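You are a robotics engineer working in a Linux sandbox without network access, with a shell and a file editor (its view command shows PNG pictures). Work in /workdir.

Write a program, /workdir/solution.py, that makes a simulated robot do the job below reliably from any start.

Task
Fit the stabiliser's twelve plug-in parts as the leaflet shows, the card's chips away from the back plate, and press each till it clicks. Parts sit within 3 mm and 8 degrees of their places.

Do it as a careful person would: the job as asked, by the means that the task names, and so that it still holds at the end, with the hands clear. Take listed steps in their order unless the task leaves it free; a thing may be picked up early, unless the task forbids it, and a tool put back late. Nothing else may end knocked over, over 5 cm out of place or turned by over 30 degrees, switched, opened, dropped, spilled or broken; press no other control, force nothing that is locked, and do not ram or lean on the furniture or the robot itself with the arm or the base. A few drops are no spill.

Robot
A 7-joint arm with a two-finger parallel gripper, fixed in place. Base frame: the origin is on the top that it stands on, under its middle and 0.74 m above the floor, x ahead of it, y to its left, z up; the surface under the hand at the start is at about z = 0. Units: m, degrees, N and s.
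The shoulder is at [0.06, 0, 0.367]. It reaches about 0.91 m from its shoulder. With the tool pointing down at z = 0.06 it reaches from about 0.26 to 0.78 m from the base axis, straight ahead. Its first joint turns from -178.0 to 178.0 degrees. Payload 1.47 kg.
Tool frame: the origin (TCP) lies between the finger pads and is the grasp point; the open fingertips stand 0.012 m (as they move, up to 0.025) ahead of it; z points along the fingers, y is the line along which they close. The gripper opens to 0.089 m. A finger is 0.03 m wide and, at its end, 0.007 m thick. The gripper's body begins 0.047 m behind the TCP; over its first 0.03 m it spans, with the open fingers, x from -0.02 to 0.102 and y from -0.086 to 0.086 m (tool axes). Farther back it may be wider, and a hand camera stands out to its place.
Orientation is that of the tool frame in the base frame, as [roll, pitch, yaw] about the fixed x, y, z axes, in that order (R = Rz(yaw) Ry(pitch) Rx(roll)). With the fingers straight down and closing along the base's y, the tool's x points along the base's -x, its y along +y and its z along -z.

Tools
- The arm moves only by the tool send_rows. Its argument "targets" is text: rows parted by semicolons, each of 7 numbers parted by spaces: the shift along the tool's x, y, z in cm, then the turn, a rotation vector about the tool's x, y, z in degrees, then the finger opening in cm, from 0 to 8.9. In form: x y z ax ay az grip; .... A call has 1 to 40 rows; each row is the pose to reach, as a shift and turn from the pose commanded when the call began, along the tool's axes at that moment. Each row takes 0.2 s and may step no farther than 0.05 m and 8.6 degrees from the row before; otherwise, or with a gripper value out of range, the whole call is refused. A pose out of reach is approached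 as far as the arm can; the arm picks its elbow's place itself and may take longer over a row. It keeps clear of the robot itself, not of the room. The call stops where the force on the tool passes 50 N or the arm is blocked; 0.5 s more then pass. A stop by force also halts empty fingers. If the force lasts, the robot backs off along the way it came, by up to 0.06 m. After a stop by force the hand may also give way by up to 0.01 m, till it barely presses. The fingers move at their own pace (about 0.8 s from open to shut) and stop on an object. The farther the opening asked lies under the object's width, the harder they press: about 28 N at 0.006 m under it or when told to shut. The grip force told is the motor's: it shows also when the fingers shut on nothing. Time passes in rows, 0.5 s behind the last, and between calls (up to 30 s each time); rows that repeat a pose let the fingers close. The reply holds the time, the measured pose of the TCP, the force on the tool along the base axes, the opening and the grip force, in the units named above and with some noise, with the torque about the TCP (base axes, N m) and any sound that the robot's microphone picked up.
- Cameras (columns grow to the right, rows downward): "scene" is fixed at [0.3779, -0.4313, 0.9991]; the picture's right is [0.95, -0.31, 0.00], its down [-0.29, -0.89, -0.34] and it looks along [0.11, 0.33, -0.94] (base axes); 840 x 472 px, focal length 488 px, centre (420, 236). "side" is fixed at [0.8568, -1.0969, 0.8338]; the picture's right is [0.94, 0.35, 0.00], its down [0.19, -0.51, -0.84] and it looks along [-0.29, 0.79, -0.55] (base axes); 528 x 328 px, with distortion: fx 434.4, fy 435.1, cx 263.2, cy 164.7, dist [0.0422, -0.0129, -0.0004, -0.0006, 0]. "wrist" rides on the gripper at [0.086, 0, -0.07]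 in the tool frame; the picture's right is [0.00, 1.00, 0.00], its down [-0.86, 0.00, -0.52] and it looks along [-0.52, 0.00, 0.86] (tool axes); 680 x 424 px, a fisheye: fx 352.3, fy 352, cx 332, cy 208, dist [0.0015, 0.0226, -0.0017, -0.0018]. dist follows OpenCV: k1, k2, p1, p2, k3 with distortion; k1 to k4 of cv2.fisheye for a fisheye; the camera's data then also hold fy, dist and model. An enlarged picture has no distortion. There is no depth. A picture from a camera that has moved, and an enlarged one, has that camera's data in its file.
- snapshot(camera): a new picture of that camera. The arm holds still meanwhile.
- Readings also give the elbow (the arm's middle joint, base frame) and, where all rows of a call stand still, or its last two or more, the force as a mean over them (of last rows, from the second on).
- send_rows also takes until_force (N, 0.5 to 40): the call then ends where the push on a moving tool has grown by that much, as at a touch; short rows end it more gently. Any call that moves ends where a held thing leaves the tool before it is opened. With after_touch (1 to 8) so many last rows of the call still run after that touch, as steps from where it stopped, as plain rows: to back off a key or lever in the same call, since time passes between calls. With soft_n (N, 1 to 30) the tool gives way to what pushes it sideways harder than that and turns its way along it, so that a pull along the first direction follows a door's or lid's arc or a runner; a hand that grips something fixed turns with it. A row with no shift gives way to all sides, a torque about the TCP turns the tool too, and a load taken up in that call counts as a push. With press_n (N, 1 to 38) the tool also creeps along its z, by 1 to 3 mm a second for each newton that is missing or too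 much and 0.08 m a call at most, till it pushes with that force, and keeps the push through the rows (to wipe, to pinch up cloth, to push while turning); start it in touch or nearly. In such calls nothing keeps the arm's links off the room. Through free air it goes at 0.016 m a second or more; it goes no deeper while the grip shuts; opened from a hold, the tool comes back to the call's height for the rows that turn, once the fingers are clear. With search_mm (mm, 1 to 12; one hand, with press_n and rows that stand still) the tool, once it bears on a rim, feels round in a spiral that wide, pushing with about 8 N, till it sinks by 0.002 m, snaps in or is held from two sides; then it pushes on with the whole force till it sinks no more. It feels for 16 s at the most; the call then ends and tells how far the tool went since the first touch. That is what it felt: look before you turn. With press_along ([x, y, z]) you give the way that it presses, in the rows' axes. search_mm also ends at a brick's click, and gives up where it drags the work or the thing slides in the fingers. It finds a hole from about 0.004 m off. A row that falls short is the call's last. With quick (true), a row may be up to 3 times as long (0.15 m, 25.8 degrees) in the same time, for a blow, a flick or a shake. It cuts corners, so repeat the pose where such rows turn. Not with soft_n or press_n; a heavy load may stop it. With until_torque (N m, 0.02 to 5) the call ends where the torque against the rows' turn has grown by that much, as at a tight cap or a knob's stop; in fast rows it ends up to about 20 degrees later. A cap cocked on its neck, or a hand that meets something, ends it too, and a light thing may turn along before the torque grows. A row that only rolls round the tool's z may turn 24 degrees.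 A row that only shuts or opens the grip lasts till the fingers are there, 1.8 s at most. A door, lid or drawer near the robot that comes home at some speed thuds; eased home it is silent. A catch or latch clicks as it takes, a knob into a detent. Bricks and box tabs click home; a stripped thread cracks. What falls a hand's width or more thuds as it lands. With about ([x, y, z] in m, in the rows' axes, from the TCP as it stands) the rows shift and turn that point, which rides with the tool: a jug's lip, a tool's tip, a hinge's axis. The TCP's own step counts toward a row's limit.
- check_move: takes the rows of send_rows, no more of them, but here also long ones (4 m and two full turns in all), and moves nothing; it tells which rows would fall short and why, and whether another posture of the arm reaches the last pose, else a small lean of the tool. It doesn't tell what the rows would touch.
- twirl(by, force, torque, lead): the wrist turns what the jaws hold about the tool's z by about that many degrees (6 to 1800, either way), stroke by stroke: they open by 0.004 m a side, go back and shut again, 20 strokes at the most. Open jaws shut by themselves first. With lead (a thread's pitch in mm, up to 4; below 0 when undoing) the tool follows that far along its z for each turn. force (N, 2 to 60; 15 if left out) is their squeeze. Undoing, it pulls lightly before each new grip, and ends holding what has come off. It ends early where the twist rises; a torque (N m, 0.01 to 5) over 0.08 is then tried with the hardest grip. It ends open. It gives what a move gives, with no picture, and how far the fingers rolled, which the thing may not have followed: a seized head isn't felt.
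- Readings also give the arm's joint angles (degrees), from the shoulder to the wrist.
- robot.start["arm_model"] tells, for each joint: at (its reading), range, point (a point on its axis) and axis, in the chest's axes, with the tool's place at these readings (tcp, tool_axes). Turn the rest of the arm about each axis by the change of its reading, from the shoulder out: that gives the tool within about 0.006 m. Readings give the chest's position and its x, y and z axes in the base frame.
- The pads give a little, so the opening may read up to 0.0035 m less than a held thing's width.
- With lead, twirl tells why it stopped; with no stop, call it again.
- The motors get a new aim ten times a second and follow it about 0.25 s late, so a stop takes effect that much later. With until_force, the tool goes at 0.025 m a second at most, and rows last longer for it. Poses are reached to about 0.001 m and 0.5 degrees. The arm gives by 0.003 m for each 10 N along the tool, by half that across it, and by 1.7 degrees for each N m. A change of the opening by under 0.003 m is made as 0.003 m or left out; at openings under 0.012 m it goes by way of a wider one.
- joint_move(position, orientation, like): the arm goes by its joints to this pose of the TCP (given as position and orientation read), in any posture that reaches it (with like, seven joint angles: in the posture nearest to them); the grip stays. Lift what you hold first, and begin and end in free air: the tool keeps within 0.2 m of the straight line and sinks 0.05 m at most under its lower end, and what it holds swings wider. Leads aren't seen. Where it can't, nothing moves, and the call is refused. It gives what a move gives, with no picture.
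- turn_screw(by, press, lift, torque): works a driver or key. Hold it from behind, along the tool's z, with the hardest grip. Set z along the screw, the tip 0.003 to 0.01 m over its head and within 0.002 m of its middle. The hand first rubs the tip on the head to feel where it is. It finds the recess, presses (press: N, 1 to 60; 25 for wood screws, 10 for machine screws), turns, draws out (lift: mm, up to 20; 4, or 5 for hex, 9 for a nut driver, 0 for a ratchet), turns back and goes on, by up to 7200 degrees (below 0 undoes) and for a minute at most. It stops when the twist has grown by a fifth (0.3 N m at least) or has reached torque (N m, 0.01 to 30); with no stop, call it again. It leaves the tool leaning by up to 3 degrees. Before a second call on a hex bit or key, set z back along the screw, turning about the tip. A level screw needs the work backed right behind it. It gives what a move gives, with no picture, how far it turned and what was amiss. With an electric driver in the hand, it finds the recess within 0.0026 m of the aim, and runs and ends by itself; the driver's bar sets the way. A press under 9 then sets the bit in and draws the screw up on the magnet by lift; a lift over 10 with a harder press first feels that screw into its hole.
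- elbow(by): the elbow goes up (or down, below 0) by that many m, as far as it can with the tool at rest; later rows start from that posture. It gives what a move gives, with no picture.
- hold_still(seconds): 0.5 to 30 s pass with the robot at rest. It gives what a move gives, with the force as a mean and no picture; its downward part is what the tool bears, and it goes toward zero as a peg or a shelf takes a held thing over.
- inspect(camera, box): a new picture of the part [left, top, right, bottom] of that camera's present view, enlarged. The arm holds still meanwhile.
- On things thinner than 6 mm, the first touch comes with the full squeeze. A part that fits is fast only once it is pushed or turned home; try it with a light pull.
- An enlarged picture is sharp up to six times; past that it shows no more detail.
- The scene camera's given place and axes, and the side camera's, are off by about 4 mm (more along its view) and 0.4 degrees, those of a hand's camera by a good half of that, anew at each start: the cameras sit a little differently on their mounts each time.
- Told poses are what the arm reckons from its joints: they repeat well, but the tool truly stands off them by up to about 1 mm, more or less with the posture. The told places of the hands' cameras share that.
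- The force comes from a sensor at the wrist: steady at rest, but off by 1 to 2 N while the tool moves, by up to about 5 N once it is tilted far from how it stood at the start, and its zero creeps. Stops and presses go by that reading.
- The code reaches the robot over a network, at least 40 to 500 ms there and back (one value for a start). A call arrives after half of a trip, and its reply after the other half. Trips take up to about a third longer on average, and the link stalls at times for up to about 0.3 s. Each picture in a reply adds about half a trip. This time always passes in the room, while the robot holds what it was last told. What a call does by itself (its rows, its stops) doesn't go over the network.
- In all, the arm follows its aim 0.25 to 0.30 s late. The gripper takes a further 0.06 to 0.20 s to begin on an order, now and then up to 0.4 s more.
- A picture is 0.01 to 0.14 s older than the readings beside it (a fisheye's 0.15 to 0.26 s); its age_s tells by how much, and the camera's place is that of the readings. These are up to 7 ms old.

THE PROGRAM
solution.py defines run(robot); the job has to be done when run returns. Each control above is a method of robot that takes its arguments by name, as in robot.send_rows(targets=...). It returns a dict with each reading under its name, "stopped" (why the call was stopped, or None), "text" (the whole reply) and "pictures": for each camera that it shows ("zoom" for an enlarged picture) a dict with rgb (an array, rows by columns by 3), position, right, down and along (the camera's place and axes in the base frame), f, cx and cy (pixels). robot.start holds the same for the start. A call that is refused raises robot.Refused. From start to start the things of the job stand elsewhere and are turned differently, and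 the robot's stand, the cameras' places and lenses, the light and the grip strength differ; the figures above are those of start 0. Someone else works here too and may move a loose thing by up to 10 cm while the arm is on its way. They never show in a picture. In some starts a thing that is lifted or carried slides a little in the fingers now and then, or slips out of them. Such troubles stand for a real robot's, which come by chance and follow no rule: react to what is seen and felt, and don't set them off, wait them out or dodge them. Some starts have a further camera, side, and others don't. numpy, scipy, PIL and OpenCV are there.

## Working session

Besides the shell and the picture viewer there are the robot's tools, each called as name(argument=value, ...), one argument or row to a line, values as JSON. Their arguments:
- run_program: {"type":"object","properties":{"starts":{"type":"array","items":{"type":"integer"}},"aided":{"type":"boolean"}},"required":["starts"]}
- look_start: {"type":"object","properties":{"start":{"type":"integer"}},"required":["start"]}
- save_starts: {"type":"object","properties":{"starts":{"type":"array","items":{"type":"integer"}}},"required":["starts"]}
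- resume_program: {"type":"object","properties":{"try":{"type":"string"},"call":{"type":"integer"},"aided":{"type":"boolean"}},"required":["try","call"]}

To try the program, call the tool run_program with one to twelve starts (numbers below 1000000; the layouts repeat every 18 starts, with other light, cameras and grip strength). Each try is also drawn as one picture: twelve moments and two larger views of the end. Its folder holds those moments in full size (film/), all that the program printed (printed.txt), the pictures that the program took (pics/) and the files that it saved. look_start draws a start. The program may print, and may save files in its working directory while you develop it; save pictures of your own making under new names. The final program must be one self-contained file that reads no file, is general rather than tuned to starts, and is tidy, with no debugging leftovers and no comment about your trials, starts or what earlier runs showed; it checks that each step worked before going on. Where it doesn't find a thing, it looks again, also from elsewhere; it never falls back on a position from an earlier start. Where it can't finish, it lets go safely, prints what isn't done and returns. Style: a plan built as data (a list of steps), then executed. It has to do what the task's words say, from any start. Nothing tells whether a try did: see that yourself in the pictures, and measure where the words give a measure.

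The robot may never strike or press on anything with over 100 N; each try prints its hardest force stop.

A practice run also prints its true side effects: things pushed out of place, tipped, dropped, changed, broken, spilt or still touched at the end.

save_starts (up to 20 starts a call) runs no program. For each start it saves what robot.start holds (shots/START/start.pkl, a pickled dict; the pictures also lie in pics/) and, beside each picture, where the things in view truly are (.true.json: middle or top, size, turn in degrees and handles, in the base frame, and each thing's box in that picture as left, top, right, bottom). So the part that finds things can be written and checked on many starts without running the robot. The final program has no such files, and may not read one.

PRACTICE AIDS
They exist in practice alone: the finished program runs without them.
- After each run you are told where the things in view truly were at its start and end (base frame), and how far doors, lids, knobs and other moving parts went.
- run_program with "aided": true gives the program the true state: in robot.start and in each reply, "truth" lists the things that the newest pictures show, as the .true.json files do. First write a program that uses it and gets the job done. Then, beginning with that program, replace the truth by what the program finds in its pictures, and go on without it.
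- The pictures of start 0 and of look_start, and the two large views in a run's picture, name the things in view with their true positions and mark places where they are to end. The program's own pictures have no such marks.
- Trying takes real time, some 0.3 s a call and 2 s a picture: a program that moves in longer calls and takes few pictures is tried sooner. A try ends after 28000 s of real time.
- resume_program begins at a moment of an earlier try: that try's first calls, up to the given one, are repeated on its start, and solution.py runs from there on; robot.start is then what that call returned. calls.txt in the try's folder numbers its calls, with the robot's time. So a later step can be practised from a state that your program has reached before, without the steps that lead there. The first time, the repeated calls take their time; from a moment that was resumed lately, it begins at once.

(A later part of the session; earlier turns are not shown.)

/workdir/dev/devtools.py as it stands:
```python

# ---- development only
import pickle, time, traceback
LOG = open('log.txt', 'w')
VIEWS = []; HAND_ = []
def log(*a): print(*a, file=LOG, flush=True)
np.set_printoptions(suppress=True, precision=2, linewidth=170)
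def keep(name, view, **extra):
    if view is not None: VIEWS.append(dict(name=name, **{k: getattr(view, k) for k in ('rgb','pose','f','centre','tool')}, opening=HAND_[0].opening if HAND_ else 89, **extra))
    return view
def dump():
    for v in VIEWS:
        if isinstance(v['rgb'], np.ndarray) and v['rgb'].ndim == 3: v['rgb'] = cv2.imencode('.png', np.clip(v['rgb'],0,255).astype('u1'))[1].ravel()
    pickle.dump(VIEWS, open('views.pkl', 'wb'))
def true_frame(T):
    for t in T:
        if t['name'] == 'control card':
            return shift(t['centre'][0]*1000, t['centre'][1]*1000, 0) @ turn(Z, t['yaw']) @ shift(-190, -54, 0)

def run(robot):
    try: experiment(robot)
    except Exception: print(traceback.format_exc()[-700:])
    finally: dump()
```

run_program(
  starts=[33,34,24,27],
  aided=true,
)

```text
start 33: the program ran to its end; ended at 1542 s after 876 calls; force stops 0; side effects: none; picture: runs/024_start33/film.png
truly, at the start (base frame, m): blue relay middle [0.219, 0.386, 0.022], turned 105.0 degrees; orange relay middle [0.257, 0.442, 0.022], turned 52.0 degrees; black relay middle [0.319, 0.446, 0.022], turned 45.0 degrees; cartridge fuse middle [0.305, 0.29, 0.023], turned 0.0 degrees; cartridge fuse middle [0.235, 0.29, 0.023], turned 0.0 degrees; fuse cover middle [0.322, 0.204, 0.023], turned 0.0 degrees; control card middle [0.68, 0.376, 0.034], turned 0.0 degrees; green link block middle [0.698, 0.452, 0.018], turned 140.0 degrees; grey link block middle [0.646, 0.128, 0.012], turned 37.0 degrees; pilot lamp middle [0.382, 0.198, 0.019], turned 174.0 degrees; heat sink middle [0.592, 0.195, 0.016], turned -176.0 degrees; trimmer cap middle [0.65, 0.217, 0.019], turned -46.0 degrees; stabiliser job board middle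 [0.49, 0.31, 0.011], turned 0.0 degrees; stabiliser chassis middle [0.49, 0.322, 0.036], turned 0.0 degrees
truly, at the end (base frame, m): blue relay middle [0.405, 0.327, 0.045], turned 0.0 degrees; orange relay middle [0.452, 0.327, 0.045], turned -180.0 degrees; black relay middle [0.499, 0.326, 0.045], turned 180.0 degrees; cartridge fuse middle [0.417, 0.275, 0.036], turned 180.0 degrees; cartridge fuse middle [0.417, 0.249, 0.036], turned 180.0 degrees; fuse cover middle [0.418, 0.262, 0.035], turned 90.0 degrees; control card middle [0.562, 0.329, 0.046], turned 0.0 degrees; green link block middle [0.484, 0.25, 0.035], turned 180.0 degrees; grey link block middle [0.531, 0.25, 0.035], turned 0.0 degrees; pilot lamp middle [0.482, 0.285, 0.036], turned 8.0 degrees; heat sink middle [0.532, 0.29, 0.036], turned 0.0 degrees; trimmer cap middle [0.58, 0.26, 0.041], turned 134.0 degrees
blue relay: the arm fell short of its aim
black relay: it slipped out of the fingers
green link block: it slipped out of the fingers
heat sink: it slipped out of the fingers
All twelve parts are fitted.

start 34: the program ran to its end; ended at 665 s after 387 calls; force stops 0; side effects: none; picture: runs/024_start34/film.png
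truly, at the start (base frame, m): blue relay middle [0.207, 0.347, 0.022], turned 11.0 degrees; orange relay middle [0.411, 0.148, 0.022], turned 49.0 degrees; black relay middle [0.333, 0.315, 0.022], turned 97.0 degrees; cartridge fuse middle [0.305, 0.24, 0.023], turned 0.0 degrees; cartridge fuse middle [0.235, 0.24, 0.023], turned 0.0 degrees; fuse cover middle [0.321, 0.157, 0.023], turned 31.0 degrees; control card middle [0.68, 0.326, 0.034], turned 0.0 degrees; green link block middle [0.618, 0.426, 0.012], turned 179.0 degrees; grey link block middle [0.734, 0.387, 0.018], turned -159.0 degrees; pilot lamp middle [0.749, 0.289, 0.019], turned 69.0 degrees; heat sink middle [0.62, 0.143, 0.016], turned 40.0 degrees; trimmer cap middle [0.729, 0.229, 0.019], turned 107.0 degrees; stabiliser chassis middle [0.49, 0.272, 0.036], turned 0.0 degrees; stabiliser job board middle [0.49, 0.26, 0.011], turned 0.0 degrees
truly, at the end (base frame, m): blue relay middle [0.405, 0.276, 0.045], turned 0.0 degrees; orange relay middle [0.452, 0.276, 0.045], turned 1.0 degrees; black relay middle [0.499, 0.276, 0.045], turned 0.0 degrees; cartridge fuse middle [0.419, 0.225, 0.036], turned 0.0 degrees; cartridge fuse middle [0.419, 0.199, 0.037], turned 0.0 degrees; fuse cover middle [0.418, 0.212, 0.035], turned 90.0 degrees; control card middle [0.562, 0.279, 0.046], turned 0.0 degrees; green link block middle [0.618, 0.426, 0.012], turned 179.0 degrees; grey link block middle [0.734, 0.387, 0.018], turned -159.0 degrees; pilot lamp middle [0.749, 0.289, 0.019], turned 69.0 degrees; heat sink middle [0.62, 0.143, 0.016], turned 40.0 degrees; trimmer cap middle [0.729, 0.229, 0.019], turned 107.0 degrees; stabiliser leaflet middle [0.49, 0.53, 0.133], turned 0.0 degrees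; stabiliser chassis middle [0.49, 0.272, 0.036], turned 0.0 degrees; stabiliser job board middle [0.49, 0.26, 0.011], turned 0.0 degrees
green link block: the fingers cannot get at it
green link block: the fingers cannot get at it
green link block: the fingers cannot get at it
green link block: the fingers cannot get at it
96, in call
    if S.bad > LIMIT or time.time() - S.t > 2000: raise RuntimeError('dev limit')
                                                  ^^^^^^^^^^^^^^^^^^^^^^^^^^^^^^^
RuntimeError: dev limit

start 24: the program ran to its end; ended at 510 s after 280 calls; force stops 0; side effects: none; picture: runs/024_start24/film.png
truly, at the start (base frame, m): blue relay middle [0.503, -0.146, 0.022], turned -151.0 degrees; orange relay middle [0.742, -0.111, 0.022], turned 88.0 degrees; black relay middle [0.72, -0.273, 0.022], turned 84.0 degrees; cartridge fuse middle [0.695, -0.24, 0.023], turned -180.0 degrees; cartridge fuse middle [0.765, -0.24, 0.023], turned -180.0 degrees; fuse cover middle [0.663, -0.112, 0.023], turned -50.0 degrees; control card middle [0.32, -0.326, 0.034], turned -180.0 degrees; green link block middle [0.668, -0.273, 0.018], turned -134.0 degrees; grey link block middle [0.233, -0.368, 0.018], turned -107.0 degrees; pilot lamp middle [0.448, -0.146, 0.019], turned -96.0 degrees; heat sink middle [0.285, -0.384, 0.016], turned -156.0 degrees; trimmer cap middle [0.37, -0.111, 0.019], turned -16.0 degrees; stabiliser job board middle [0.51, -0.26, 0.011], turned -180.0 degrees; stabiliser chassis middle [0.51, -0.272, 0.036], turned -180.0 degrees
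truly, at the end (base frame, m): blue relay middle [0.595, -0.276, 0.045], turned 0.0 degrees; orange relay middle [0.548, -0.276, 0.045], turned 0.0 degrees; black relay middle [0.501, -0.276, 0.045], turned -180.0 degrees; cartridge fuse middle [0.695, -0.24, 0.023], turned -180.0 degrees; cartridge fuse middle [0.765, -0.24, 0.023], turned -180.0 degrees; fuse cover middle [0.663, -0.112, 0.023], turned -50.0 degrees; control card middle [0.32, -0.326, 0.034], turned -180.0 degrees; green link block middle [0.668, -0.273, 0.018], turned -134.0 degrees; grey link block middle [0.233, -0.368, 0.018], turned -107.0 degrees; pilot lamp middle [0.449, -0.15, 0.019], turned -81.0 degrees; heat sink middle [0.285, -0.384, 0.016], turned -156.0 degrees; trimmer cap middle [0.37, -0.111, 0.019], turned -16.0 degrees; stabiliser chassis middle [0.51, -0.272, 0.036], turned -180.0 degrees; stabiliser job board middle [0.51, -0.26, 0.011], turned -180.0 degrees; stabiliser leaflet middle [0.522, -0.527, 0.133], turned 179.0 degrees
rear fuse: the fingers cannot get at it
rear fuse: the fingers cannot get at it
rear fuse: the fingers cannot get at it
rear fuse: the fingers cannot get at it
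96, in call
    if S.bad > LIMIT or time.time() - S.t > 2000: raise RuntimeError('dev limit')
                                                  ^^^^^^^^^^^^^^^^^^^^^^^^^^^^^^^
RuntimeError: dev limit

start 27: the program ran to its end; ended at 1345 s after 715 calls; force stops 0; side effects: none; picture: runs/024_start27/film.png
truly, at the start (base frame, m): blue relay middle [0.272, 0.144, 0.022], turned 166.0 degrees; orange relay middle [0.25, 0.329, 0.022], turned -175.0 degrees; black relay middle [0.311, 0.369, 0.018], turned 90.0 degrees; cartridge fuse middle [0.305, 0.19, 0.023], turned 0.0 degrees; cartridge fuse middle [0.235, 0.19, 0.023], turned 0.0 degrees; fuse cover middle [0.384, 0.08, 0.023], turned 172.0 degrees; control card middle [0.68, 0.276, 0.034], turned 0.0 degrees; green link block middle [0.67, 0.31, 0.018], turned -43.0 degrees; grey link block middle [0.734, 0.339, 0.018], turned -118.0 degrees; pilot lamp middle [0.626, 0.074, 0.019], turned -140.0 degrees; heat sink middle [0.769, 0.285, 0.016], turned -59.0 degrees; trimmer cap middle [0.757, 0.197, 0.019], turned 141.0 degrees; stabiliser chassis middle [0.49, 0.222, 0.036], turned 0.0 degrees; stabiliser job board middle [0.49, 0.21, 0.011], turned 0.0 degrees; stabiliser leaflet middle [0.49, 0.48, 0.133], turned 0.0 degrees
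truly, at the end (base frame, m): blue relay middle [0.405, 0.226, 0.045], turned 180.0 degrees; orange relay middle [0.452, 0.226, 0.045], turned 180.0 degrees; black relay middle [0.499, 0.226, 0.045], turned 180.0 degrees; cartridge fuse middle [0.418, 0.175, 0.036], turned 180.0 degrees; cartridge fuse middle [0.418, 0.149, 0.037], turned 0.0 degrees; fuse cover middle [0.418, 0.162, 0.035], turned 0.0 degrees; control card middle [0.562, 0.229, 0.046], turned 0.0 degrees; green link block middle [0.485, 0.15, 0.035], turned 0.0 degrees; grey link block middle [0.532, 0.15, 0.035], turned 0.0 degrees; pilot lamp middle [0.482, 0.185, 0.036], turned 71.0 degrees; heat sink middle [0.532, 0.19, 0.036], turned 0.0 degrees; trimmer cap middle [0.58, 0.16, 0.041], turned 168.0 degrees
heat sink: it no longer lies where it was seen
All twelve parts are fitted.
```

```bash
cd /workdir && ls && wc -l src/*.py && cat dev/build.sh dev/mk.sh dev/show.sh && dev/show.sh 024
```

```text
dev
pics
runs
shots
solution.py
src
start0
view
   71 src/10_geometry.py
   89 src/20_arm.py
   55 src/30_camera.py
   42 src/31_colours.py
  115 src/32_solids.py
  167 src/35_models.py
  160 src/40_edges.py
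   81 src/45_search.py
   70 src/50_room.py
  207 src/55_finding.py
  206 src/60_hand.py
   59 src/65_bench.py
  254 src/70_eyes.py
  203 src/80_grasps.py
  173 src/90_job.py
   30 src/99_run.py
 1982 total
#!/bin/bash
cd /workdir
if [ -n "$1" ]; then cat $(ls src/*.py | grep -v 99_) dev/devtools.py "$@" > solution.py; else cat src/*.py > solution.py; fi
python3 -c "import ast;ast.parse(open('solution.py').read())"
#!/bin/bash
# mk.sh [run_dir call [steps]] : spied build, optionally resuming from a checkpoint
cd /workdir
cat src/*.py dev/spy.py > solution.py
if [ -n "$1" ]; then echo "RESUME='/workdir/runs/$1/ck$2.pkl'; STEPS=${3:-99}" >> solution.py; ls runs/$1/ck$2.pkl; else echo "RESUME=None; STEPS=99" >> solution.py; fi
[ -n "$EXTRA" ] && cat $EXTRA >> solution.py
python3 -c "import ast;ast.parse(open('solution.py').read())"
#!/bin/bash
# show.sh RUN... : the logs' essentials, one line per part
for r in "$@"; do for d in /workdir/runs/$r*; do echo "== $(basename $d)"; python3 - $d/log.txt <<'P'
import sys,re
line='';name=None
for l in open(sys.argv[1]):
    l=l.rstrip();n=l[:4].strip();t=l[5:]
    m=re.match(r'([A-Z ]+) real (\d+)',t)
    if m:
        if m.group(1)!=name: print(line);name=m.group(1);line=f'{n} {name.lower()}:'
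        if name=='END': line+=' '+m.group(2)
    elif t.startswith(' move'): line+=' '+t.split()[1][:2].upper()+t.split()[3]
    elif t.startswith('   *'): line+=' snap' if 'snap' in t else ' ['+t[t.index(' w=')+3:].strip()+']' if 'stopped' in t or 'left' in t else ' p'
    elif t.startswith(' press home'): line+=' tip'
    elif t.startswith('SAID'): line+=f' <{n} {t[5:].split(": ")[-1]}>'
    elif 'False' in t: line+=f' ({n} {t.split()[0]} no)'
    elif t.startswith((' survey',' sweep')): line+=' '+t.replace('; missing []','').strip()
    elif t.startswith('REFUSED'): line+=f' ({n} refused)'
    elif t.startswith(' swing'): line+=f' ({n} swing off)'
    elif t.startswith(' in hand'):
        v=[float(x) for g in re.findall(r'\[([^\]]*)\]',t) for x in g.split()]
        if max(map(abs,v))>2: line+=f' ({n}{t})'
    elif 'Error' in l or 'limit' in l: line+=' !! '+l
print(line)
P
done; done
== 024_start24
 survey
46 blue relay: UP8.6 SE0.2 snap
100 orange relay: UP8.0 SE0.2 snap
150 black relay: LY11.5 UP6.3 SE0.2 (218 in hand [-0.3  0.1  3.7] truth-est [ 0.5 -0.2  1.4]) snap p
229 rear fuse: <236 the fingers cannot get at it> <245 the fingers cannot get at it> survey <262 the fingers cannot get at it> survey <280 the fingers cannot get at it> !!  281 dev limit
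281 end: 258
== 024_start27
 survey
46 blue relay: UP6.3 (62 refused) (63 swing no) SE0.2 snap
105 orange relay: LY11.5 UP6.3 (150 refused) (151 swing no) SE0.2 snap p
194 black relay: LY12.2 UP6.3 SE0.2 snap
272 rear fuse: SE4.4 snap p
302 front fuse: SE6.9 snap
331 fuse cover: SE0.8 (354 in hand [-0.   0.2  6. ] truth-est [ 1.   0.8 -0.1]) snap p
363 control card: SE1.2 snap p
393 green link block: LY16.6 UP8.6 SE0.2 snap
463 grey link block: LY16.0 UP8.6 SE0.1 snap p
537 trimmer cap: SE2.0 snap p
566 heat sink: UP12.0 (588 refused) (589 swing no) UP12.6 <616 it no longer lies where it was seen> SE0.4 snap p
649 pilot lamp: UP10.4 SE1.0 snap p <715 All twelve parts are fitted.>
715 end: 549
== 024_start33
 survey
48 blue relay: UP6.5 (68 refused) (69 swing no) SE0.2 p p snap p <103 the arm fell short of its aim> SE0.2 p snap
136 orange relay: UP6.3 (153 refused) (154 swing no) (159 refused) (160 swing no) SE0.2 snap
194 black relay: LY11.5 UP6.5 SE0.2 [0.0/23.1  stopped in row 13: the held thing left the tool] <258 it slipped out of the fingers> survey SE0.2 snap
300 rear fuse: SE4.4 snap p
329 front fuse: SE4.1 snap p
363 fuse cover: SE0.8 snap p
400 control card: SE1.6 snap
429 green link block: LY16.1 [0.0/20.6  stopped in row 19: the held thing left the tool] <448 it slipped out of the fingers> survey UP13.2 SE0.2 snap p
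511 grey link block: LY18.3 UP8.1 SE0.1 snap p
591 trimmer cap: SE1.3 snap p
622 heat sink: UP13.1 (639 refused) (640 swing no) UP12.6 UP12.1 [0.0/22.7 thud stopped in row 7: the held thing left the tool] <696 it slipped out of the fingers> survey UP6.4 (723 refused) (724 swing no) LY18.4 (752 refused) (753 swing no) UP6.1 (777 refused) (778 swing no) SE0.4 snap p
813 pilot lamp: UP8.6 SE1.0 snap p <876 All twelve parts are fitted.>
876 end: 694
== 024_start34
 survey
46 blue relay: UP6.4 (66 refused) (67 swing no) (80 swing off) SE0.2 snap
111 orange relay: UP9.5 (128 refused) (129 swing no) SE0.2 snap
175 black relay: UP8.3 SE0.2 snap
226 rear fuse: SE4.0 snap
255 front fuse: SE5.8 snap
281 fuse cover: SE0.9 snap p
312 control card: SE1.2 snap
341 green link block: <347 the fingers cannot get at it> <355 the fingers cannot get at it> survey <371 the fingers cannot get at it> survey <387 the fingers cannot get at it> !!  388 dev limit
388 end: 322
```

```bash
cd /workdir && cat src/80_grasps.py src/90_job.py src/99_run.py
```

```text
# --------------------------------------------------------------------------- choosing a grasp

HOVER = 45      # how far over a grasp the tool comes and goes


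@functools.lru_cache(None)
def grasps(part, axis):
    """Tool poses, in the part's frame, that close on it along an axis, and how poor each hold is."""
    width = part.widths[axis]
    points, normals, _, areas = part.body.surface(1.2)
    along = points[:, axis] - (width / 2 if axis == 2 else 0)
    face = (np.abs(along + width / 2) < 0.35) & (normals[:, axis] < -0.9)
    proud = np.abs(along) > width / 2 + 0.5
    middle = np.array([0, 0, width / 2 if axis == 2 else np.average(points[face, 2], weights=areas[face])])
    closing = (turn(Z, 90), np.eye(4), turn(X, 90))[axis]
    side, depth = (a.reshape(-1, 1) for a in np.meshgrid(np.arange(-12, 13, 4), np.arange(-14, 20)))

    def under_pad(local, margin):
        across, behind = np.abs(local[:, 0] - side), depth - local[:, 2]
        return (across < PAD_WIDTH / 2 + margin) & (behind > -margin) & (behind < PAD_LENGTH + margin)

    tools, costs = [], []
    for yaw, lean in itertools.product((0, 180), range(-180, 180, 5)):
        frame = shift(*middle) @ closing @ turn(Z, yaw) @ turn(Y, lean) @ DOWN
        local = apply(inv(frame), points)
        touched = under_pad(local[face], -1) * areas[face]
        share = np.minimum(touched.sum(1) / min(areas[face].sum(), 160), 1)
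        patch = touched @ points[face] / np.maximum(touched.sum(1, keepdims=True), 1e-9)
        off_middle = np.linalg.norm(np.delete(patch - middle, axis, 1), axis=1)
        cost = 2.5 * (1 - share) + off_middle / 12 + np.abs(side[:, 0]) / 16 + np.maximum(depth[:, 0] - 10, 0) / 10
        for i in np.flatnonzero((share > 0.25) & ~under_pad(local[proud], 5).any(1)):
            tools.append(frame @ shift(side[i, 0], 0, depth[i, 0] - tip(width)))
            costs.append(cost[i])
    return np.array(tools), np.array(costs)


@dataclass
class Move:
    """One way of taking a part from where it lies to somewhere else."""
    cost: float
    width: float
    spin: np.ndarray        # the part's pose is first turned by this
    grasp: np.ndarray       # the tool in the part's frame
    target: np.ndarray      # the part's pose at the end
    take_opening: float
    leave_opening: float
    kind: str = ""


class Planner:
    """Picks the next move for a part: into its socket if a grasp allows that, else a step towards it."""
    SPACINGS = ((16, 3, 0.0), (10, 2, 0.5), (6, 1, 1.3))    # opening to spare, margin beside it, cost

    def __init__(self, arm, bench):
        self.arm, self.bench = arm, bench
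        self.last_move = None
        self.shunned = []       # tool poses that have led to trouble

    @staticmethod
    def plausible(tools, width):
        """Which tool poses keep the gripper off a bare table."""
        rise = tools[..., 2, :]
        lowest = rise[..., 3] + tip(width) * rise[..., 2] - PAD_WIDTH / 2 * np.abs(rise[..., 0])
        return (np.abs(rise[..., 1]) < 0.6) & (rise[..., 0] > -0.67) & (rise[..., 2] < -0.35) & (lowest > 0)

    def rate(self, poses, tools, width, room, extras=0.0):
        """For each grasp: its least cost among the part's poses, that pose's index and the opening."""
        placings = (poses[:, None] @ tools).reshape(-1, 4, 4)
        cost, opening = np.full(len(placings), np.inf), np.zeros(len(placings))
        left = np.flatnonzero(self.plausible(placings, width))
        for spare, margin, price in self.SPACINGS:
            if len(left):
                gap = room.gap(placings[left], (width, width + spare), margin, stride=15)
                if (gap > 0.7).any():
                    gap[gap > 0.7] = room.gap(placings[left[gap > 0.7]], (width, width + spare), margin)
                price = np.where(gap > 0.7, price + 0.4 * np.maximum(3 - gap, 0), np.inf)
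                better = price < cost[left]
                cost[left[better]], opening[left[better]] = price[better], width + spare
                left = left[gap < 2]
        free = np.flatnonzero(np.isfinite(cost))
        if len(free):
            kinds = np.round(placings[free, :3] * [20, 20, 20, 0.02]).reshape(len(free), -1)
            _, first, kind = np.unique(kinds, axis=0, return_index=True, return_inverse=True)
            joints, strain = self.arm.solve(shift(z=HOVER) @ placings[free[first]])
            joints, reached = self.arm.follow(placings[free[first]], joints, rounds=6)
            possible = reached & (room.arm_gap(self.arm, joints) > 10)
            cost[free] += np.where(possible, strain / 2, np.inf)[kind.ravel()]
        for tool in self.shunned:
            cost += 1.5 * ((np.linalg.norm(placings[:, :3, 3] - tool[:3, 3], axis=1) < 15)
                           & ((placings[:, :3, :3] * tool[:3, :3]).sum((1, 2)) > 2.9))
        cost, opening = cost.reshape(len(poses), -1) + np.reshape(extras, (-1, 1)), opening.reshape(len(poses), -1)
        which = cost.argmin(0)
        return cost.min(0), which, opening[which, np.arange(len(tools))]

    def best(self, part, start, targets, room, bound, extras=0.0, lean_limit=180):
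        """The cheapest move from the start to any of the targets, if there is one below the bound."""
        choice, extras = None, np.broadcast_to(extras, len(targets))
        for axis, width in part.widths.items():
            tools, cost = grasps(part, axis)
            starts = levelled(part, start) @ part.spins
            starts, level = starts[most_level(starts, axis)], np.abs(targets[:, 2, axis]) < 0.05
            if axis == part.axis:   # rolling it comes to the same as leaning the tool
                starts, level = starts[:1], level & (np.abs(targets[:, 2, 2]) > 0.999)
            if not level.any():
                continue
            ends, least = targets[level], extras[level].min()
            at_end = ends[:, None] @ tools
            lean = np.degrees(np.arccos(np.clip(-at_end[..., 2, 2], -1, 1))).min(0)
            cost = cost + lean / min(lean_limit, 90)
            use = self.plausible(starts[:, None] @ tools, width).any(0) & self.plausible(at_end, width).any(0)
            order = np.flatnonzero(use & (lean < lean_limit))
            order = order[np.argsort(cost[order])]
            for batch in np.array_split(order, len(order) // 100 + 1):
                if not len(batch) or cost[batch[0]] + least + 0.3 > bound:
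                    break
                take, spin, take_opening = self.rate(starts, tools[batch], width, room)
                total = cost[batch] + take
                hopeful = np.flatnonzero(total + least < bound)
                if len(hopeful):
                    leave, end, leave_opening = self.rate(ends, tools[batch[hopeful]], width, room, extras[level])
                    k = (total[hopeful] + leave).argmin()
                    i = hopeful[k]
                    if total[i] + leave[k] < bound:
                        bound = total[i] + leave[k]
                        choice = Move(bound, width, inv(start) @ starts[spin[i]], tools[batch[i]],
                                      ends[end[k]], take_opening[i], leave_opening[k])
        return choice

    def work_spot(self, part):
        """A free place on the table in front of the job board, at a handy reach."""
        spots = np.array([self.bench.at(x, y, 0) for x in range(-240, 241, 40) for y in (-250, -290)])
        cost = np.abs(np.linalg.norm(spots, axis=1) - 500)
        for other in self.bench.parts:
            if other is not part and other.pose is not None:
                cost += 10 * np.maximum(120 - np.linalg.norm(spots - other.place, axis=1), 0)
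        return spots[cost.argmin()]

    def set_down(self, part, attitudes):
        """Poses of the part at the work spot; the attitudes' x points away from the robot."""
        spot = self.work_spot(part)
        poses = shift(*spot) @ turn(Z, heading(spot)) @ np.array(attitudes)
        poses[:, :2, 3] += spot[:2] - place_all(poses, part.body.middle[None])[:, 0, :2]
        poses[:, 2, 3] -= place_all(poses, part.body.points)[..., 2].min(1)
        return poses

    def learn(self, failed):
        """Take note that a move has failed, at the given tool pose if that may be to blame."""
        self.last_move = None
        if failed is not None:
            self.shunned.append(failed)

    def next_move(self, part):
        room = self.bench.room(part)
        choice = None

        def consider(kind, targets, detour, **options):
            nonlocal choice
            detour += 6 * (kind != "seat" and self.last_move in ((part, kind), (part, "upright")))
            move = self.best(part, part.pose, targets, room, (choice.cost if choice else 40) - detour, **options)
            if move:
                choice = replace(move, cost=move.cost + detour, kind=kind)

        def all_round(rests):
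            return self.set_down(part, [turn(Z, yaw) @ rest for rest in rests for yaw in range(0, 360, 30)])

        seats, upright = self.bench.chassis @ part.seat @ part.spins, all_round([np.eye(4)])
        consider("seat", seats, 0, lean_limit=12)
        consider("seat", shift(z=4.5) @ seats, 1.5, lean_limit=12)
        consider("upright", upright, 5)
        consider("upright", all_round(tipped(part.body, np.eye(4))), 7.5)
        if not choice or choice.cost > 12.5:
            for rest in distinct(part, [turn(Y, -90) @ turn(Z, roll) for roll in (0, 90, 180, 270)], 15):
                onward = [self.best(part, T, upright, room, 6) for T in all_round([rest])]
                onward = [move.cost if move else 10 for move in onward]
                consider("lying", all_round([rest]), 10, extras=onward)
                consider("lying", all_round(tipped(part.body, rest)), 12.5, extras=onward * 4)
        if not choice:
            raise Trouble("the fingers cannot get at it")
        self.last_move = part, choice.kind
        return choice


def tipped(body, rest):
    """Four attitudes, each tipped a little, from which a body falls back to the given one."""
    points = apply(rest, body.points - body.middle)
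    foot = points[points[:, 2] < points[:, 2].min() + 0.3]
    return [turn(np.cross(Z, way), min(0.4 * np.degrees(np.arctan2((foot @ way).max(), -foot[0, 2])), 20)) @ rest
            for way in (X, -X, Y, -Y)]


def levelled(part, T):
    """A part's pose; a round one is rolled so that its y is level."""
    if part.axis is None or abs(T[2, part.axis]) > 0.95:
        return T
    rolls = T @ np.array([turn(np.eye(3)[part.axis], roll) for roll in np.arange(0, 180, 0.25)])
    return rolls[np.abs(rolls[:, 2, 1]).argmin()]


def most_level(poses, axis):
    """In which of the poses the axis is nearest to level."""
    slopes = np.abs(poses[:, 2, axis])
    return slopes < slopes.min() + 0.05

# --------------------------------------------------------------------------- handling the parts


def over(tool, height):
    """The tool drawn back, as nearly upward as lets the fingers slide off what is between them."""
    closing = tool[:3, 1]
    return shift(*height * unit(Z - closing[2] * closing)) @ tool


class Fitter:
    """Moves the parts from where they lie into their sockets."""

    def __init__(self, robot, parts):
        self.hand = Hand(robot)
        self.bench = Bench(parts)
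        self.eyes = Eyes(self.hand, self.bench)
        self.planner = Planner(self.hand.arm, self.bench)
        self.held = None    # the pose, in the tool's frame, of the part between the fingers

    def fit(self, part):
        """Get a part into its socket, with as many new holds and new tries as that takes."""
        troubles = []
        part.fitted, self.planner.shunned = False, []
        for _ in range(24):
            tool = None
            try:
                if len(troubles) > 1 and troubles[-1] == troubles[-2]:
                    self.eyes.survey()
                self.eyes.locate(part)
                if self.bench.in_mouth(part):
                    return self.press_home(part)
                move = self.planner.next_move(part)
                tool = part.pose @ move.spin @ move.grasp
                self.pick(part, move)
                tool = move.target @ move.grasp
                if move.kind == "seat":
                    return self.insert(part, move)
                self.put_down(part, move.target, move.leave_opening)
            except (Trouble, self.hand.robot.Refused) as trouble:
                print(f"{part.name}: {trouble}")
                troubles.append(str(trouble))
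                self.planner.learn(None if isinstance(trouble, Dropped) else tool)
                self.let_go(part)
                if troubles.count(troubles[-1]) > 4:
                    raise
        raise Trouble("no hold on it suits its socket")

    def pick(self, part, move):
        hand = self.hand
        hand.travel(over(part.pose @ move.spin @ move.grasp, HOVER), self.bench.room(), move.take_opening)
        self.eyes.glance(part)
        tool = part.pose @ move.spin @ move.grasp
        hand.line(over(tool, 30), pace=10)
        if not hand.line(over(tool, 2), pace=4, until_force=5):
            raise Trouble("the fingers met something on their way down")
        hand.home_in(over(tool, 2))
        short = hand.aim @ inv(hand.pose)
        hand.through([short @ over(tool, height) for height in (1.3, 0.6, 0, 0)], until_force=3)
        hand.fingers(0)
        off = untwist(inv(hand.pose) @ tool)
        if not -min(3.8, move.width - 0.6) < hand.opening - move.width < 1.5:
            raise Trouble("the fingers did not close on it")
        self.held = twist(off * [1, 0, 1, 0, 1, 0]) @ inv(move.grasp)
        part.pose = None
        hand.line(over(hand.aim, 25), pace=6)

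    def carry(self, part, target):
        self.hand.travel(target @ inv(self.held), self.bench.room(), load=apply(self.held, cloud(part.body, 4)))

    def height(self, seat):
        """How far the held part stands over a pose."""
        return (self.hand.pose @ self.held)[2, 3] - seat[2, 3]

    def release(self, part, opening):
        part.pose = self.hand.pose @ self.held
        self.held = None
        self.hand.fingers(opening)
        self.hand.line(over(self.hand.aim, HOVER), pace=10)

    def put_down(self, part, target, opening):
        hand = self.hand
        self.carry(part, shift(z=20) @ target)
        tool = target @ inv(self.held)
        hand.through([shift(z=z) @ tool for z in (*range(17, 2, -3), *np.arange(3, -8, -0.4))], until_force=2.5)
        self.release(part, opening)

    def insert(self, part, move):
        hand = self.hand
        spin = pose((inv(self.bench.chassis @ part.seat) @ move.target)[:3, :3])
        clicks = hand.clicks
        for _ in range(2):
            self.carry(part, shift(z=part.travel + 14) @ self.bench.chassis @ part.seat @ spin)
            self.held = self.eyes.in_hand(part, self.held)
            seat = self.eyes.socket(part, self.held) @ part.seat @ spin
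            mouth = shift(z=part.travel + 3) @ seat @ inv(self.held)
            if hand.line(mouth, pace=4, until_force=5):
                hand.home_in(mouth)
            self.push_in(part, seat)
            if hand.clicks > clicks or self.height(seat) < part.travel - 2:
                break
            hand.line(shift(z=12) @ hand.aim, pace=4)
        else:
            raise Trouble("it does not go into its socket")
        self.release(part, move.leave_opening)
        if hand.clicks == clicks:
            return self.press_home(part)
        self.confirm(part)

    def push_in(self, part, seat):
        """Lower the held part into its socket and press, until it clicks or goes no deeper."""
        hand, clicks = self.hand, self.hand.clicks
        hand.line(shift(z=-part.travel - 7) @ hand.aim, pace=1.5, until_force=9)
        for on_rim in (self.height(seat) > part.travel - 2, True):
            if on_rim and hand.clicks == clicks:
                hand.feel_in(24)
            if hand.clicks == clicks:
                hand.press(26)
            if hand.clicks > clicks or self.height(seat) < 2.5 or on_rim:
                return

    def press_home(self, part):
        """Press a part that stands in its socket's mouth down with the shut fingertips."""
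        hand, bench = self.hand, self.bench
        top = apply(part.seat, part.body.middle + Z * (part.body.high - part.body.middle))
        tools = np.array([bench.chassis @ shift(*top) @ turn(Z, yaw) @ DOWN @ shift(z=-tip(0))
                          for yaw in range(0, 360, 45)])
        room = bench.room(part)
        cost = self.planner.rate(np.eye(4)[None], tools, 0, room)[0]
        if not np.isfinite(cost.min()):
            raise Trouble("the fingertips cannot get at it")
        tool = tools[cost.argmin()]
        clicks = hand.clicks
        hand.travel(shift(z=part.travel + 20) @ tool, bench.room(), grip=0)
        hand.line(tool, pace=2, until_force=3)
        hand.press(34)
        height = hand.pose[2, 3] - tool[2, 3]
        hand.line(shift(z=HOVER) @ hand.aim, pace=10)
        hand.fingers(60)
        if hand.clicks == clicks and abs(height) > 1.3:
            raise Trouble("it does not click home")
        self.confirm(part)

    def confirm(self, part):
        part.pose = self.bench.chassis @ part.seat
        if not self.eyes.seated(part):
            raise Trouble("it is not seen in its place")
        part.fitted = True

    def let_go(self, part):
        """After trouble: put down what the fingers still hold, and draw them back."""
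        hand = self.hand
        if self.held is not None and hand.opening > 0.6:
            with contextlib.suppress(Trouble):
                hand.line(shift(z=25) @ hand.aim, pace=6)
                attitudes = [turn(Z, yaw) @ pose((hand.pose @ self.held)[:3, :3]) for yaw in range(0, 360, 30)]
                targets = self.planner.set_down(part, attitudes)
                effort = self.eyes.effort(shift(z=80) @ targets @ inv(self.held), self.bench.room())
                return self.put_down(part, targets[effort.argmin()], hand.opening + 12)
        with contextlib.suppress(Trouble):
            if self.held is not None and hand.opening > 0.6:
                hand.line(shift(z=-hand.aim[2, 3]) @ hand.aim, pace=4, until_force=3)
                self.release(part, hand.opening + 6)
        self.held = None
        with contextlib.suppress(Trouble):
            hand.fingers(hand.opening + 6)
            hand.line(over(hand.aim, max(110 - hand.aim[2, 3], 10)), pace=10)

    def check(self):
        """See that every part still sits in its place, and fit again any that does not."""
        for part in self.eyes.missing():
            self.fit(part)



# --------------------------------------------------------------------------- the job


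def make_plan(fitter, parts):
    """The job as a list of steps: what each is called, and the action that does it."""
    return [
        ("find the stabiliser", fitter.eyes.calibrate),
        ("look over the loose parts", fitter.eyes.survey),
        *((f"fit the {part.name}", functools.partial(fitter.fit, part)) for part in parts),
        ("check the finished board", fitter.check),
        ("take the hand clear", fitter.eyes.park),
    ]


def run(robot):
    parts = leaflet_parts()
    fitter = Fitter(robot, parts)
    plan = make_plan(fitter, parts)
    for number, (name, action) in enumerate(plan):
        try:
            action()
        except (Trouble, robot.Refused) as trouble:
            print(f"Could not {name}: {trouble}.")
            print("Not done:", "; ".join(name for name, _ in plan[number:]))
            with contextlib.suppress(Trouble, robot.Refused):
                fitter.hand.line(shift(z=max(250 - fitter.hand.aim[2, 3], 0)) @ fitter.hand.aim)
            return
    print("All twelve parts are fitted.")
```

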